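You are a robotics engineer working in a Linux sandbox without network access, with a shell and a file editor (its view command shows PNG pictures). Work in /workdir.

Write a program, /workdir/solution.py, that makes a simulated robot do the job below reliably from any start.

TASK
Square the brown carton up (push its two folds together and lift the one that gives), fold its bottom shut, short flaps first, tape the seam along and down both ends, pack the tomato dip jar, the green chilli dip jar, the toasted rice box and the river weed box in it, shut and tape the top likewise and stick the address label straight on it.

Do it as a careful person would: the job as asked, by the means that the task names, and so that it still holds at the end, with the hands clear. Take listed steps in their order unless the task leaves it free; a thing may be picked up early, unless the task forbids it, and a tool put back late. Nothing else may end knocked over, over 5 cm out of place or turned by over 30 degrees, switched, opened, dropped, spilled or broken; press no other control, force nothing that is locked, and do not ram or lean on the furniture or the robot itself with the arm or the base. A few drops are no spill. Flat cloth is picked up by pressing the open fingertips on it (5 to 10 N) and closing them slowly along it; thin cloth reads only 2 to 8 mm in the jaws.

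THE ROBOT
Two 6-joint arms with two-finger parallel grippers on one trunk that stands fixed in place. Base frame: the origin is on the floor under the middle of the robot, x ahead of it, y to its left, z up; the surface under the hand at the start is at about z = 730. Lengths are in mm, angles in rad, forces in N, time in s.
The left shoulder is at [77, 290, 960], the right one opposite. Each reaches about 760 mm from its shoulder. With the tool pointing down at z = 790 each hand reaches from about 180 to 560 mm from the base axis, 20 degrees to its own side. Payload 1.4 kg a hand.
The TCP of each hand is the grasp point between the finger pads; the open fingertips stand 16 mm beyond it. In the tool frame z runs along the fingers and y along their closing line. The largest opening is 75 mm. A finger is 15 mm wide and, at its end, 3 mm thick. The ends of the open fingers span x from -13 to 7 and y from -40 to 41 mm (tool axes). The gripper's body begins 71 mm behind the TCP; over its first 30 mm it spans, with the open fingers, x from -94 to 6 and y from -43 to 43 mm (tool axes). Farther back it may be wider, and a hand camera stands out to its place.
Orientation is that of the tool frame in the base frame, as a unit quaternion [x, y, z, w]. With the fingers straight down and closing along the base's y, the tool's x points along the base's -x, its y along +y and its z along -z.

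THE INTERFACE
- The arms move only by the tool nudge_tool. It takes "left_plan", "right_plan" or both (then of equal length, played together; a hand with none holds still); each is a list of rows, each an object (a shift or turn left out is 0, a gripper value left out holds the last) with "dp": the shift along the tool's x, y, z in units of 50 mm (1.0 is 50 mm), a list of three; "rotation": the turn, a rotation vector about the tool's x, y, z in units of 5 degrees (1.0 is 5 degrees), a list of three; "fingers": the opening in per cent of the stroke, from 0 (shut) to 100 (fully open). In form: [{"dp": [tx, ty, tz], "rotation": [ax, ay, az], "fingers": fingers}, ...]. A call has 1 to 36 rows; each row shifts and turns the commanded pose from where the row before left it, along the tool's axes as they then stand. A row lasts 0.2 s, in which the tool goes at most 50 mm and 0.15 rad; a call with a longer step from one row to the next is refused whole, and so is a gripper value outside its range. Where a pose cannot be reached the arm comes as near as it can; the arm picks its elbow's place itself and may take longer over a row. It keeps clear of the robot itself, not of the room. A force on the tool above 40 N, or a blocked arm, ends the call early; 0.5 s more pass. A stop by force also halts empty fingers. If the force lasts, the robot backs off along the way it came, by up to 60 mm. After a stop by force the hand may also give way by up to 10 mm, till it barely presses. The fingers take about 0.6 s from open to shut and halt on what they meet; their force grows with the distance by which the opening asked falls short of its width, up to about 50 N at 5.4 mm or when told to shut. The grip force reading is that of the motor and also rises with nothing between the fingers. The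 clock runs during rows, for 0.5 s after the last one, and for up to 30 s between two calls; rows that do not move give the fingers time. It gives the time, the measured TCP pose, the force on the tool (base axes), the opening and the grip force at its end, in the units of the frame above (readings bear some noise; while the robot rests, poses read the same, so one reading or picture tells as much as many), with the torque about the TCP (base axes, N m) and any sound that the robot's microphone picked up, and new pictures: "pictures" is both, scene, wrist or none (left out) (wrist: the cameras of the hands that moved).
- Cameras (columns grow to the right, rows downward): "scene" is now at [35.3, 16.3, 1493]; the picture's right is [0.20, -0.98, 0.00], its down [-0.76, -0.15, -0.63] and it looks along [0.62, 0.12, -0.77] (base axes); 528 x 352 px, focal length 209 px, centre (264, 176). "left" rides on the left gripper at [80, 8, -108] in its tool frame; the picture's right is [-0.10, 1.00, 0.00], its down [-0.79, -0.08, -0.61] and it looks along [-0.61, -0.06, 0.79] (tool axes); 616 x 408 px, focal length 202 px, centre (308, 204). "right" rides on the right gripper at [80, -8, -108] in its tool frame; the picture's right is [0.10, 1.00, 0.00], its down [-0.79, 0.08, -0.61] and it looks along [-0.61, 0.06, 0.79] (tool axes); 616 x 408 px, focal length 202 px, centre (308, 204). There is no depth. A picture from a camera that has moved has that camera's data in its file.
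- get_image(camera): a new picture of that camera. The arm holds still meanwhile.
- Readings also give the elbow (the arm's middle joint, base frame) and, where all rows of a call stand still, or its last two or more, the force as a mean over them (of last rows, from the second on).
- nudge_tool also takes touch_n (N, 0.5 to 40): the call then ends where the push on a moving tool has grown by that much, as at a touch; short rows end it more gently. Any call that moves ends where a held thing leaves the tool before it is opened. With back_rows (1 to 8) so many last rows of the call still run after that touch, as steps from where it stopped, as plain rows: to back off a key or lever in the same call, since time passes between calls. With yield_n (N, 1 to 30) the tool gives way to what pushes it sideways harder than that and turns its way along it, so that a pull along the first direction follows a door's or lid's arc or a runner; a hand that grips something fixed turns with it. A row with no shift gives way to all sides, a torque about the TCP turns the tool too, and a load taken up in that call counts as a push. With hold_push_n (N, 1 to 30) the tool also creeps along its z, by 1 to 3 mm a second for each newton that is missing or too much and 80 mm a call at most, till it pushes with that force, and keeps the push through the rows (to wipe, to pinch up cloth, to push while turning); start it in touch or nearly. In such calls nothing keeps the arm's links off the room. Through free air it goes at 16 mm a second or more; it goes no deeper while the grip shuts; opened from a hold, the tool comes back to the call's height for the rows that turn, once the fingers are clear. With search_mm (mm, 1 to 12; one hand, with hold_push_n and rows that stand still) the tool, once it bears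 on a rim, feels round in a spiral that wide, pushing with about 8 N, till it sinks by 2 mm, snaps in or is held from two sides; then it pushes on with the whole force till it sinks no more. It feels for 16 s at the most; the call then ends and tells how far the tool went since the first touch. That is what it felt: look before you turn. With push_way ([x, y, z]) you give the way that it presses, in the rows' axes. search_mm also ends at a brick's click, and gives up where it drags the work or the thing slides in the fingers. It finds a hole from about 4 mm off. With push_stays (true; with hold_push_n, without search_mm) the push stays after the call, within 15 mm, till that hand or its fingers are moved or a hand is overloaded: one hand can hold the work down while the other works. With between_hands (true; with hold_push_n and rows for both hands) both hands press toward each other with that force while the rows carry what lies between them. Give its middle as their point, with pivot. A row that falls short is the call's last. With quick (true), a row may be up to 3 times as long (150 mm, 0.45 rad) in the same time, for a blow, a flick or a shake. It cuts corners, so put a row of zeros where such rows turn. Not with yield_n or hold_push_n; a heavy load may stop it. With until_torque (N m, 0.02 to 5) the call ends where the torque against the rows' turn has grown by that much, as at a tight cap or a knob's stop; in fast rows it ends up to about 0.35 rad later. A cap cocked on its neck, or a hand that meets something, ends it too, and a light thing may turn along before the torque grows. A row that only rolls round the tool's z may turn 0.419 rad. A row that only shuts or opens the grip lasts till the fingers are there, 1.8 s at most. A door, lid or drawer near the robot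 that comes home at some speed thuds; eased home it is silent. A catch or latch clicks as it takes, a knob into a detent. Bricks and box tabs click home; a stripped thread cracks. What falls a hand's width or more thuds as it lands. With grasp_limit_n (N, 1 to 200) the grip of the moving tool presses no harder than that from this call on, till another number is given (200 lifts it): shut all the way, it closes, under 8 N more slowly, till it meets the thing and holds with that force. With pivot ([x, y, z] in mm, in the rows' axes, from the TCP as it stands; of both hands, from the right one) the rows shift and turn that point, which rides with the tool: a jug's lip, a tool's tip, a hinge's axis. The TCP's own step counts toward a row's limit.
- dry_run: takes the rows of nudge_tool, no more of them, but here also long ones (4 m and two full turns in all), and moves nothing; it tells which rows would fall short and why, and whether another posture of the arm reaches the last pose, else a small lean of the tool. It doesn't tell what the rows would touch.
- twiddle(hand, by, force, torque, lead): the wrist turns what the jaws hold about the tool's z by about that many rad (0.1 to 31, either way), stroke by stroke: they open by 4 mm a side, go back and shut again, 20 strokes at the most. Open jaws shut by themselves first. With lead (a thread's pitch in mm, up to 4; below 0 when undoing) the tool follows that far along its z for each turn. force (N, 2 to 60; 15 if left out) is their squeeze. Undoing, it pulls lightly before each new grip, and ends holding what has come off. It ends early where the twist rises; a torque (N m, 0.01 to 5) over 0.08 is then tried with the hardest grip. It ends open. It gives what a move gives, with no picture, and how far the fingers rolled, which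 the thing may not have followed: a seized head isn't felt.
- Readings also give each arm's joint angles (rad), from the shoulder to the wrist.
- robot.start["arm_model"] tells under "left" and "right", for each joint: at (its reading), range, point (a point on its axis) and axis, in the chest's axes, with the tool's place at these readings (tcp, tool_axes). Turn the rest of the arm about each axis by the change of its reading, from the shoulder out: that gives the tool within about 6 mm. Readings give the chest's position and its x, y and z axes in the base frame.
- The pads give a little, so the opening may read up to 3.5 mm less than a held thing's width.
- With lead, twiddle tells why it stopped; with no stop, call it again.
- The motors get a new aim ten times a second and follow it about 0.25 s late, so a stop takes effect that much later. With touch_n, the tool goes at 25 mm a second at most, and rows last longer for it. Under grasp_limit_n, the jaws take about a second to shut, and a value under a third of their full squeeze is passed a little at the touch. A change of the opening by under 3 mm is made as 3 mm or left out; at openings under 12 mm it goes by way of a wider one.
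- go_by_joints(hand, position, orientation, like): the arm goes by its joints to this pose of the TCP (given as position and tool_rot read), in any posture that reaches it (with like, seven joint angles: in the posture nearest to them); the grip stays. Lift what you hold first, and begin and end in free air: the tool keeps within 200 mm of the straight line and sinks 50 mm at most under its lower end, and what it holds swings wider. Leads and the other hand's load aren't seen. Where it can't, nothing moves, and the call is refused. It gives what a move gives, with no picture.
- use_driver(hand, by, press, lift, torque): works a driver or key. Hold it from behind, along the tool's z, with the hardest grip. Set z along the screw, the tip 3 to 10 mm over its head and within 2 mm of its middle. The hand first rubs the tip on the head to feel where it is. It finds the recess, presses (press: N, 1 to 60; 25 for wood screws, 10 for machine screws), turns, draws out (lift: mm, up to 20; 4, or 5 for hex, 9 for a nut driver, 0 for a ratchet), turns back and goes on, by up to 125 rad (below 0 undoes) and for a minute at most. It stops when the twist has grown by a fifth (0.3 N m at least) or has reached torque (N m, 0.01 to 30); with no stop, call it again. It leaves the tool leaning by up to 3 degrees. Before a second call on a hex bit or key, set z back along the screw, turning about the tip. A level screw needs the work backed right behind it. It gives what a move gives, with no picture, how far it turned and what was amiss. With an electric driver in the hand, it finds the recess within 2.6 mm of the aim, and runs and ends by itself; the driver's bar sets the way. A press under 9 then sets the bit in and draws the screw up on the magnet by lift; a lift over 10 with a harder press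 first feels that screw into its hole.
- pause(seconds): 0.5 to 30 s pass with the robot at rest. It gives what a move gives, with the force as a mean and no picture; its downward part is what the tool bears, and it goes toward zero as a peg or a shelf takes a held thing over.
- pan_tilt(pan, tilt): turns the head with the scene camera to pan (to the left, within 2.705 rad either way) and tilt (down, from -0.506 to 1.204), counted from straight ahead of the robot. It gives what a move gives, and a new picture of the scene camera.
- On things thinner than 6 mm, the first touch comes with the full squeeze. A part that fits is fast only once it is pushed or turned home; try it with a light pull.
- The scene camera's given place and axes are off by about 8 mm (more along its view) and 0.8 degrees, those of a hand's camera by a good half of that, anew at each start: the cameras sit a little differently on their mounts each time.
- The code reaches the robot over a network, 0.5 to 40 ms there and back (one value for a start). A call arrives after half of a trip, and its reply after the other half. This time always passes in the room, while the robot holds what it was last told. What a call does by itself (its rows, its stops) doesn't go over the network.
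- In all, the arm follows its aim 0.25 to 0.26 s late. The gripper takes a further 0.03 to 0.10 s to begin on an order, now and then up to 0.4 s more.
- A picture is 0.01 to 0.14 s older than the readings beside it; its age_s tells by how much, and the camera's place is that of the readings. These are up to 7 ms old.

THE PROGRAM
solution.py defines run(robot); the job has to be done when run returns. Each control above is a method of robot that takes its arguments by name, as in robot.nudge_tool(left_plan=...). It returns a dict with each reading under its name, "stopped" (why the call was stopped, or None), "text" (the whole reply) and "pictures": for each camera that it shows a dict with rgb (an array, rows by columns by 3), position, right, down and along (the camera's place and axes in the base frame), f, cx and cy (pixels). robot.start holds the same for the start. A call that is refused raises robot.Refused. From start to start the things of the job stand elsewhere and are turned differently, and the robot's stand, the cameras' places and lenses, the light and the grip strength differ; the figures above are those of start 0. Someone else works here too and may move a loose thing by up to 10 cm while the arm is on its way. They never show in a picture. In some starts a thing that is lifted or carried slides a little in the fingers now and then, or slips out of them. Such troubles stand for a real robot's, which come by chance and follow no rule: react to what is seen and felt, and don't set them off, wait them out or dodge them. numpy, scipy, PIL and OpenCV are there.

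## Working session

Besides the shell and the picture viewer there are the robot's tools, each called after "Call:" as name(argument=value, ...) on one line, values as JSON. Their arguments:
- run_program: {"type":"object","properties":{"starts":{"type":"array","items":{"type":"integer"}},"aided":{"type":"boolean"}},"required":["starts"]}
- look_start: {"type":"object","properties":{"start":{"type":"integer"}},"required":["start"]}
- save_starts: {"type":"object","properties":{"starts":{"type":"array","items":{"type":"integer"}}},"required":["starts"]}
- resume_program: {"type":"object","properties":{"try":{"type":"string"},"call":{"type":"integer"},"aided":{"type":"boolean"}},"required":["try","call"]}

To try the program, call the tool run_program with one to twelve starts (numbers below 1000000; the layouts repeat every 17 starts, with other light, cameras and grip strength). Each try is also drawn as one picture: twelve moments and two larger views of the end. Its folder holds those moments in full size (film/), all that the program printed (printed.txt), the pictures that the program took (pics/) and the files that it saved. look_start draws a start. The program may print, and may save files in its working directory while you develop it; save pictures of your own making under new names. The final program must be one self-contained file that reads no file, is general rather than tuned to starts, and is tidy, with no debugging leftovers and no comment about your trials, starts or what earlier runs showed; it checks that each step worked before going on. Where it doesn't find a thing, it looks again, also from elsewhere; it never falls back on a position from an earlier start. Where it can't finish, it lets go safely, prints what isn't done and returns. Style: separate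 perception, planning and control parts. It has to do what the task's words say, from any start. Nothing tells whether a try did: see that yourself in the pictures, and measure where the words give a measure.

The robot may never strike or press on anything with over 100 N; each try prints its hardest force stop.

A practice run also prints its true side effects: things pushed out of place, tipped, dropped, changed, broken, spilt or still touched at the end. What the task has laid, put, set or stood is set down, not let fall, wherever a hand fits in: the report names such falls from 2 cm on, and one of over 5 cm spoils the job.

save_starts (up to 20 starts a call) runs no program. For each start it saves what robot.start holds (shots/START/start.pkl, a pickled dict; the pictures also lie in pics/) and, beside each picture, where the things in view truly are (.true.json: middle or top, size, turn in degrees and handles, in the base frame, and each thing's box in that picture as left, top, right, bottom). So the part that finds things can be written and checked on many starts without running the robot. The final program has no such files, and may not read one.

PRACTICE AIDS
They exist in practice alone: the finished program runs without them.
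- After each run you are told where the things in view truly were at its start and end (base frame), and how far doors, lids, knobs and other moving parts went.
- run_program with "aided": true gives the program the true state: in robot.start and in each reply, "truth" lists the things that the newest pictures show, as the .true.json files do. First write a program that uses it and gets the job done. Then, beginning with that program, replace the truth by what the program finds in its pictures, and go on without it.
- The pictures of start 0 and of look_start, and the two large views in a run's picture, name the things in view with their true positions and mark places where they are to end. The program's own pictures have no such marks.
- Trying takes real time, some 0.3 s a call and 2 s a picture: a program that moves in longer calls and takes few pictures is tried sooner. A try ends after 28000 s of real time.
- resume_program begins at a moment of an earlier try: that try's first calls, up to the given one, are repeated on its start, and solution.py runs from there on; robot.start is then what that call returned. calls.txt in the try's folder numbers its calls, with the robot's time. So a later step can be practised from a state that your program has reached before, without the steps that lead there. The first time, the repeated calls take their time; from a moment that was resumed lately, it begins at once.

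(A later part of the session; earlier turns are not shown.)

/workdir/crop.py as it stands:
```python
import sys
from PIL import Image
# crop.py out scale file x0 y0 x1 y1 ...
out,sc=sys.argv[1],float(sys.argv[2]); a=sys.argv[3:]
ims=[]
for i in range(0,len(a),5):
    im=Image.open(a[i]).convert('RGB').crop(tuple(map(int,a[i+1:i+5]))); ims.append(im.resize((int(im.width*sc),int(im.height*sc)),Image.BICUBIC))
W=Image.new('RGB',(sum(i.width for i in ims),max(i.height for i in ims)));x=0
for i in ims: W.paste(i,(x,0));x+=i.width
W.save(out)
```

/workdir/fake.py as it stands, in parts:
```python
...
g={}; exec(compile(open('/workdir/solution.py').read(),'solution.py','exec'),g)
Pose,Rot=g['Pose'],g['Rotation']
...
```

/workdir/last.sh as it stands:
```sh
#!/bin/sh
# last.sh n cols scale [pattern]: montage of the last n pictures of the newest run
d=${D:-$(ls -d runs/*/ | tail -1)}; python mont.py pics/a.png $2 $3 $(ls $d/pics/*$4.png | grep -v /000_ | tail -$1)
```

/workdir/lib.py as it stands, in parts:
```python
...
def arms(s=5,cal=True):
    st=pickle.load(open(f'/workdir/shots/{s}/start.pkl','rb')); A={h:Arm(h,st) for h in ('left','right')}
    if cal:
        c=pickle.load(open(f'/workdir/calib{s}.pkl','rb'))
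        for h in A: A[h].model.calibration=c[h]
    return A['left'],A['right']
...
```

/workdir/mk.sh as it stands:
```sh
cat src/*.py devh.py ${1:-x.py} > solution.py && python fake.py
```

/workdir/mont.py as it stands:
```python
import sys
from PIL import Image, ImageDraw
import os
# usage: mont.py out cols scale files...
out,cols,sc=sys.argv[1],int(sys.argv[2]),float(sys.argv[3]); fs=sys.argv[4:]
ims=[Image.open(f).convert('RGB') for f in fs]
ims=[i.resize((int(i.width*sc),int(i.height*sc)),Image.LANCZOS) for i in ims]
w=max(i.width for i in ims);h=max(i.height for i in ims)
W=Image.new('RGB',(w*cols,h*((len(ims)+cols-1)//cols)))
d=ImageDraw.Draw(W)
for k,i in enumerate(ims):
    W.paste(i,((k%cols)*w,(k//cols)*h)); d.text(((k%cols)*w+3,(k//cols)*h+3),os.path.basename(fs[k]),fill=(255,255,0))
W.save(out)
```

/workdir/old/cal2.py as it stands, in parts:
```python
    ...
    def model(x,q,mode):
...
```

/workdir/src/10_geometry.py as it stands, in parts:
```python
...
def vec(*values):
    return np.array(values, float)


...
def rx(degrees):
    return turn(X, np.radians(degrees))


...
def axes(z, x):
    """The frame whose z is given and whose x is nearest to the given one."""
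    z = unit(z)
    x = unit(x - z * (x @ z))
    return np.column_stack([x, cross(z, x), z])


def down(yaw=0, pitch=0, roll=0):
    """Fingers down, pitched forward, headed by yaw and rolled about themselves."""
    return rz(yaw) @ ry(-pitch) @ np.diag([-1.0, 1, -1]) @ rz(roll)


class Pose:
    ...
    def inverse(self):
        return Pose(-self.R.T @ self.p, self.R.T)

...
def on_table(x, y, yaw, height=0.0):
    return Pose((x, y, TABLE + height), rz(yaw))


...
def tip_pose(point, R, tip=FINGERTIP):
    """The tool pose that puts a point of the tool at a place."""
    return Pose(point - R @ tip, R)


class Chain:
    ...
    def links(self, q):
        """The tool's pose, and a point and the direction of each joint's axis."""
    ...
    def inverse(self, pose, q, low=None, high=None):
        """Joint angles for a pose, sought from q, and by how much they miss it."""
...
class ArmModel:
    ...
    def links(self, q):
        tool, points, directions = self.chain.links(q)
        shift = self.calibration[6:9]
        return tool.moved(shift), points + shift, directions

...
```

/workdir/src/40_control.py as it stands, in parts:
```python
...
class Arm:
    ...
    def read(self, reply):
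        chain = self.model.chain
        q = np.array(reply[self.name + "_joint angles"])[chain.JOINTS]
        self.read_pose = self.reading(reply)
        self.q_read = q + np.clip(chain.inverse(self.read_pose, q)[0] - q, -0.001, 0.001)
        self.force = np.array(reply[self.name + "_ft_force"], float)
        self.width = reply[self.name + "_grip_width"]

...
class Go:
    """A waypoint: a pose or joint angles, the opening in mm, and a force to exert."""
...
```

Call:
resume_program(try="023_start5", call=29, aided=true)

```text
start 5: the program ran to its end; ended at 45 s after 12 calls; force stops 0; side effects: ct gun is still touched; picture: runs/024_start5/film.png
truly, at the start (base frame, mm): brown carton middle [442.0, -131.0, 732.0], turned -83.0 degrees; tomato dip jar middle [474.0, 133.0, 763.0], turned -75.0 degrees; brown carton inside top [400.0, -136.0, 808.0], turned -83.0 degrees; green chilli dip jar middle [381.0, 132.0, 763.0], turned -157.0 degrees; toasted rice box middle [627.0, 25.0, 750.0], turned 73.0 degrees; river weed box middle [582.0, 121.0, 747.0], turned -123.0 degrees; address label middle [736.0, 132.0, 805.0], turned -97.0 degrees; brown carton left bottom flap middle [356.0, -112.0, 738.0], turned to 0.0 degrees (shut 90.0, open 0.0); brown carton front bottom flap middle [356.0, -142.0, 732.0], turned to 0.0 degrees (shut 90.0, open 0.0); brown carton left wall middle [438.0, -101.0, 738.0], turned to 2.0 degrees (shut 90.0, open 0.0); brown carton back bottom flap middle [376.0, -291.0, 741.0], turned to 0.0 degrees (shut 90.0, open 0.0); black die middle [516.0, 440.0, 742.0], turned -90.0 degrees; brass die middle [516.0, 360.0, 742.0], turned -90.0 degrees; brown carton back wall middle [461.0, -280.0,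 741.0], turned to 178.0 degrees (shut 90.0, open 0.0); brown carton left top flap middle [520.0, -91.0, 738.0], turned to 0.0 degrees (shut 90.0, open 0.0); brown carton front top flap middle [528.0, -120.0, 732.0], turned to 0.0 degrees (shut 90.0, open 0.0)
truly, at the end (base frame, mm): brown carton inside top [400.0, -137.0, 809.0], turned -83.0 degrees; green chilli dip jar middle [381.0, 132.0, 763.0], turned -157.0 degrees; toasted rice box middle [627.0, 25.0, 750.0], turned 73.0 degrees; address label middle [736.0, 132.0, 805.0], turned -97.0 degrees; red tape gun middle [413.0, -248.0, 901.0], turned 0.0 degrees; brown carton back wall middle [461.0, -280.0, 740.0], turned to 178.0 degrees (shut 90.0, open 0.0); brown carton left wall middle [438.0, -101.0, 739.0], turned to 2.0 degrees (shut 90.0, open 0.0); brown carton back top flap middle [547.0, -269.0, 740.0], turned to 0.4 degrees (shut 90.0, open 0.0); brown carton front top flap middle [528.0, -120.0, 732.0], turned to 0.1 degrees (shut 90.0, open 0.0); brown carton back bottom flap middle [376.0, -291.0, 740.0], turned to 0.0 degrees (shut 90.0, open 0.0); brown carton front bottom flap middle [356.0, -142.0, 732.0], turned to 0.1 degrees (shut 90.0, open 0.0); brown carton left top flap middle [520.0, -91.0, 739.0], turned to 0.0 degrees (shut 90.0, open 0.0); brown carton left bottom flap middle [356.0, -112.0, 739.0], turned to 0.0 degrees (shut 90.0, open 0.0); carton leaflet middle [897.0, -211.0, 863.0], turned -89.0 degrees
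truly, parts that move: brown carton left bottom flap turns from 90 (shut) to 0 (open) degrees: 0 at the start, 0 to 0 on the way, 0 at the end; brown carton front bottom flap turns from 90 (shut) to 0 (open) degrees: 0 at the start, 0 to 0.1 on the way, 0.1 at the end; brown carton left wall turns from 90 (shut) to 0 (open) degrees: 2 at the start, 2 to 2 on the way, 2 at the end; brown carton back bottom flap turns from 90 (shut) to 0 (open) degrees: 0 at the start, 0 to 0 on the way, 0 at the end; brown carton back wall turns from 90 (shut) to 0 (open) degrees: 178 at the start, 178 to 178 on the way, 178 at the end; brown carton left top flap turns from 90 (shut) to 0 (open) degrees: 0 at the start, 0 to 0 on the way, 0 at the end; brown carton front top flap turns from 90 (shut) to 0 (open) degrees: 0 at the start, 0 to 0.1 on the way, 0.1 at the end; brown carton back top flap turns from 90 (shut) to 0 (open) degrees: 0 at the start, 0 to 0.6 on the way, 0.4 at the end
[30] press roller [ 551.8 -251.1  752.5] lag [-6.8  1.1 -1.5] F [-0.5 -0.5  6.1] w 21.8 | L [-4.5  5.7 -8.5]
   Bb=0 Bt=1 Bw=178 Fb=0 Ft=0 Lb=0 Lt=0 Lw=2 
   red tape gun:{'centre': [525.0, -247.0, 901.0], 'size': [307.0, 125.0, 58.0], 'yaw': 0.0, 'tilt': 90, 'foot_top_z': [737.0, 1064.0], 'handles': [[461.0, -247.0, 972.0]]} 
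[32] 520 roller [ 531.6 -249.5  752.8] lag [-11.6  -0.5  -1.8] F [ 1.8 -1.2  4.8] w 21.8 | L [-4.5  5.8 -8.5]
[33] 490 roller [ 503.2 -250.6  753.3] lag [-13.2   0.6  -2.3] F [ 3.2 -0.4  4.5] w 21.8 | L [-4.8  6.2 -8.7]
[34] 460 roller [ 474.8 -251.   753.1] lag [-14.8   1.   -2.1] F [2.  0.6 5.1] w 21.8 | L [-4.3  5.6 -8. ]
[35] 430 roller [ 444.8 -252.   753.4] lag [-14.8   2.   -2.4] F [1.5 0.7 3.5] w 21.8 | L [-4.5  5.8 -8.9]
   Bb=0 Bt=0 Bw=178 Fb=0 Ft=0 Lb=0 Lt=0 Lw=2 
   red tape gun:{'centre': [413.0, -246.0, 901.0], 'size': [307.0, 125.0, 58.0], 'yaw': 0.0, 'tilt': 90, 'foot_top_z': [738.0, 1064.0], 'handles': [[348.0, -246.0, 970.0]]} 
calls 41
```

```bash
cd /workdir && ./last.sh 2 2 1
```

```text
(no output)
```

View /workdir/pics/a.png

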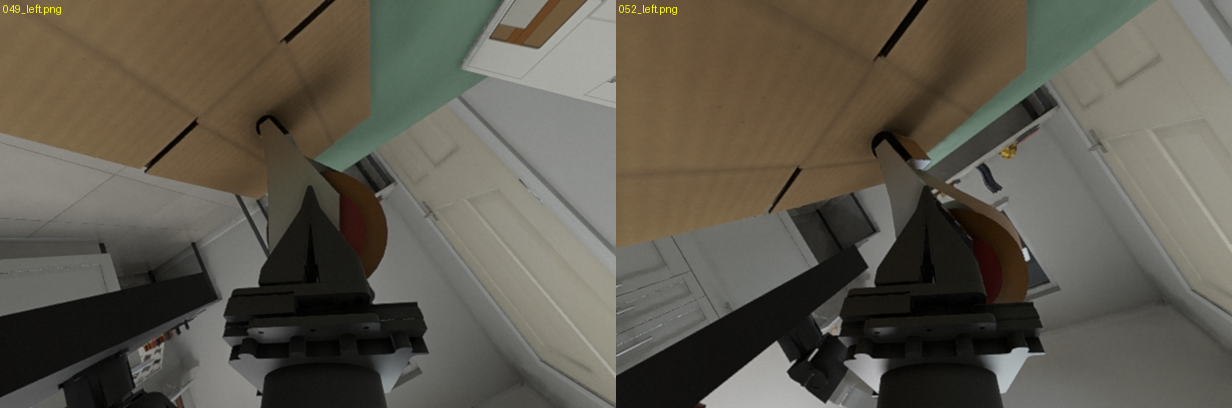

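```bash
cd /workdir
cat > x.py <<'EOF'
RESUME=('019_start5',52)
def main(b):
    L,R=b.left,b.right
    B=b.gauge*on_table(434,-107,-83,78)      # box centre, lying
    def hands(B,gap,p0=75,F=None):
        out={}
        for s,h in ((1,'left'),(-1,'right')):
            Rm=B.R@rx(p0)@axes(vec(s*.45,0,-.89),-Y)
            out[h]=Go(tip_pose(B((-s*(110+gap),0,0)),Rm),push=None if F is None else s*F*B.R[:,0]+.4*Z*(F>0))
        return out
    for p0 in (60,75,90,100):
      for a in (0,-45,-90):
        Bn=Pose(B.p+Z*60*(a<0),B.R@rx(a))
        print(p0,a,[(np.round(q,1).tolist(),round(m)) for q,m in [b.arms[h].model.inverse(g.to,vec(0,.8,1.2,.6,1.57,0)) for h,g in hands(Bn,0,p0).items()]])
EOF
./mk.sh; cd /tmp/fk; sed 's/^print(t.*/print(t)/' /workdir/fake.py > /workdir/fakev.py; python /workdir/fakev.py
```

```text
ok
calls 52
60 0 [([0.8, 0.5, 2.4, -0.9, 1.9, 0.4], 0), ([-0.0, 0.3, 2.7, -0.9, 1.0, -0.1], 0)]
60 -45 [([0.5, 0.5, 1.7, 0.5, 1.4, 0.7], 0), ([0.0, 0.4, 1.8, 0.8, 1.1, -0.1], 0)]
60 -90 [([0.4, 1.3, 0.4, 1.5, 0.9, 0.6], 33), ([0.0, 1.3, 0.3, 1.5, 1.1, -0.1], 113)]
75 0 [([0.8, 0.7, 2.5, -1.4, 2.0, 0.2], 0), ([-0.1, 0.6, 2.8, -1.4, 0.9, -0.1], 45)]
75 -45 [([0.6, 0.3, 2.0, 0.2, 1.5, 0.6], 0), ([-0.0, 0.2, 2.1, 0.4, 1.0, -0.1], 0)]
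75 -90 [([0.4, 0.9, 1.1, 1.1, 1.0, 0.6], 0), ([0.0, 0.9, 1.0, 1.5, 1.1, -0.1], 2)]
90 0 [([0.9, 1.0, 2.5, -1.5, 2.1, 0.0], 118), ([-0.1, 0.9, 3.0, -1.4, 0.9, 0.0], 255)]
90 -45 [([0.7, 0.3, 2.2, -0.2, 1.7, 0.6], 0), ([-0.0, 0.1, 2.4, -0.0, 1.0, -0.1], 0)]
90 -90 [([0.5, 0.7, 1.4, 0.8, 1.2, 0.7], 0), ([0.0, 0.6, 1.4, 1.1, 1.1, -0.1], 0)]
100 0 [([0.9, 1.1, 2.7, -1.5, 2.1, -0.2], 247), ([-0.1, 1.1, 3.0, -1.4, 0.9, 0.1], 354)]
100 -45 [([0.7, 0.3, 2.3, -0.5, 1.8, 0.5], 0), ([-0.0, 0.0, 2.5, -0.3, 1.0, -0.1], 0)]
100 -90 [([0.5, 0.5, 1.6, 0.6, 1.3, 0.7], 0), ([0.0, 0.5, 1.6, 0.9, 1.1, -0.1], 0)]
calls 52
```

```bash
cd /workdir && python - <<'EOF'
exec(open('lib.py').read())
np.set_printoptions(precision=3)
for s in (5,2,9):
  for a in arms(s,False):
    c=a.model.chain
    t,p,d=c.links(vec(0,0,np.pi/2,0,np.pi/2,0))
    if s==5: print(t.p,t.R.round(3).tolist()); print(np.hstack([p,d]))
    else: print(t.p,p[0],p[4])
EOF
python crop.py pics/a.png 4 runs/020_start5/pics/013_right.png 415 270 545 400 runs/023_start5/pics/042_scene.png 235 80 445 200
```

```text
[ 565.133  300.212 1240.037] [[-0.0, -0.0, 1.0], [-0.0, 1.0, 0.0], [-1.0, -0.0, -0.0]]
[[  59.88   300.024  919.1      0.       0.      -1.   ]
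 [  79.914  300.044  960.      -0.       1.       0.   ]
 [  79.891  299.999 1223.951   -0.       1.       0.   ]
 [ 324.866  300.102 1283.979   -0.       1.       0.   ]
 [ 398.884  300.145 1323.467    0.       0.       1.   ]
 [ 434.17   300.249 1283.971   -1.      -0.       0.   ]]
[ 565.444 -299.771 1240.09 ] [[0.0, -0.0, 1.0], [-0.0, 1.0, 0.0], [-1.0, -0.0, 0.0]]
[[  60.12  -299.976  919.1      0.       0.       1.   ]
 [  80.073 -299.938  960.      -0.       1.       0.   ]
 [  80.1   -299.94  1224.034   -0.       1.      -0.   ]
 [ 325.106 -299.796 1284.053   -0.       1.      -0.   ]
 [ 399.137 -299.814 1323.604    0.      -0.      -1.   ]
 [ 434.415 -299.84  1284.038    1.       0.       0.   ]]
[ 565.244  299.943 1240.101] [ 60.  299.9 919.2] [ 398.968  299.944 1323.5  ]
[ 565.329 -300.002 1240.256] [  60.  -300.1  919.2] [ 399.023 -300.082 1323.616]
[ 565.359  300.017 1240.018] [ 60.1 300.  919.1] [ 399.087  299.99  1323.479]
[ 565.359 -299.994 1240.043] [  60.1 -300.   919.1] [ 399.105 -299.983 1323.507]
```

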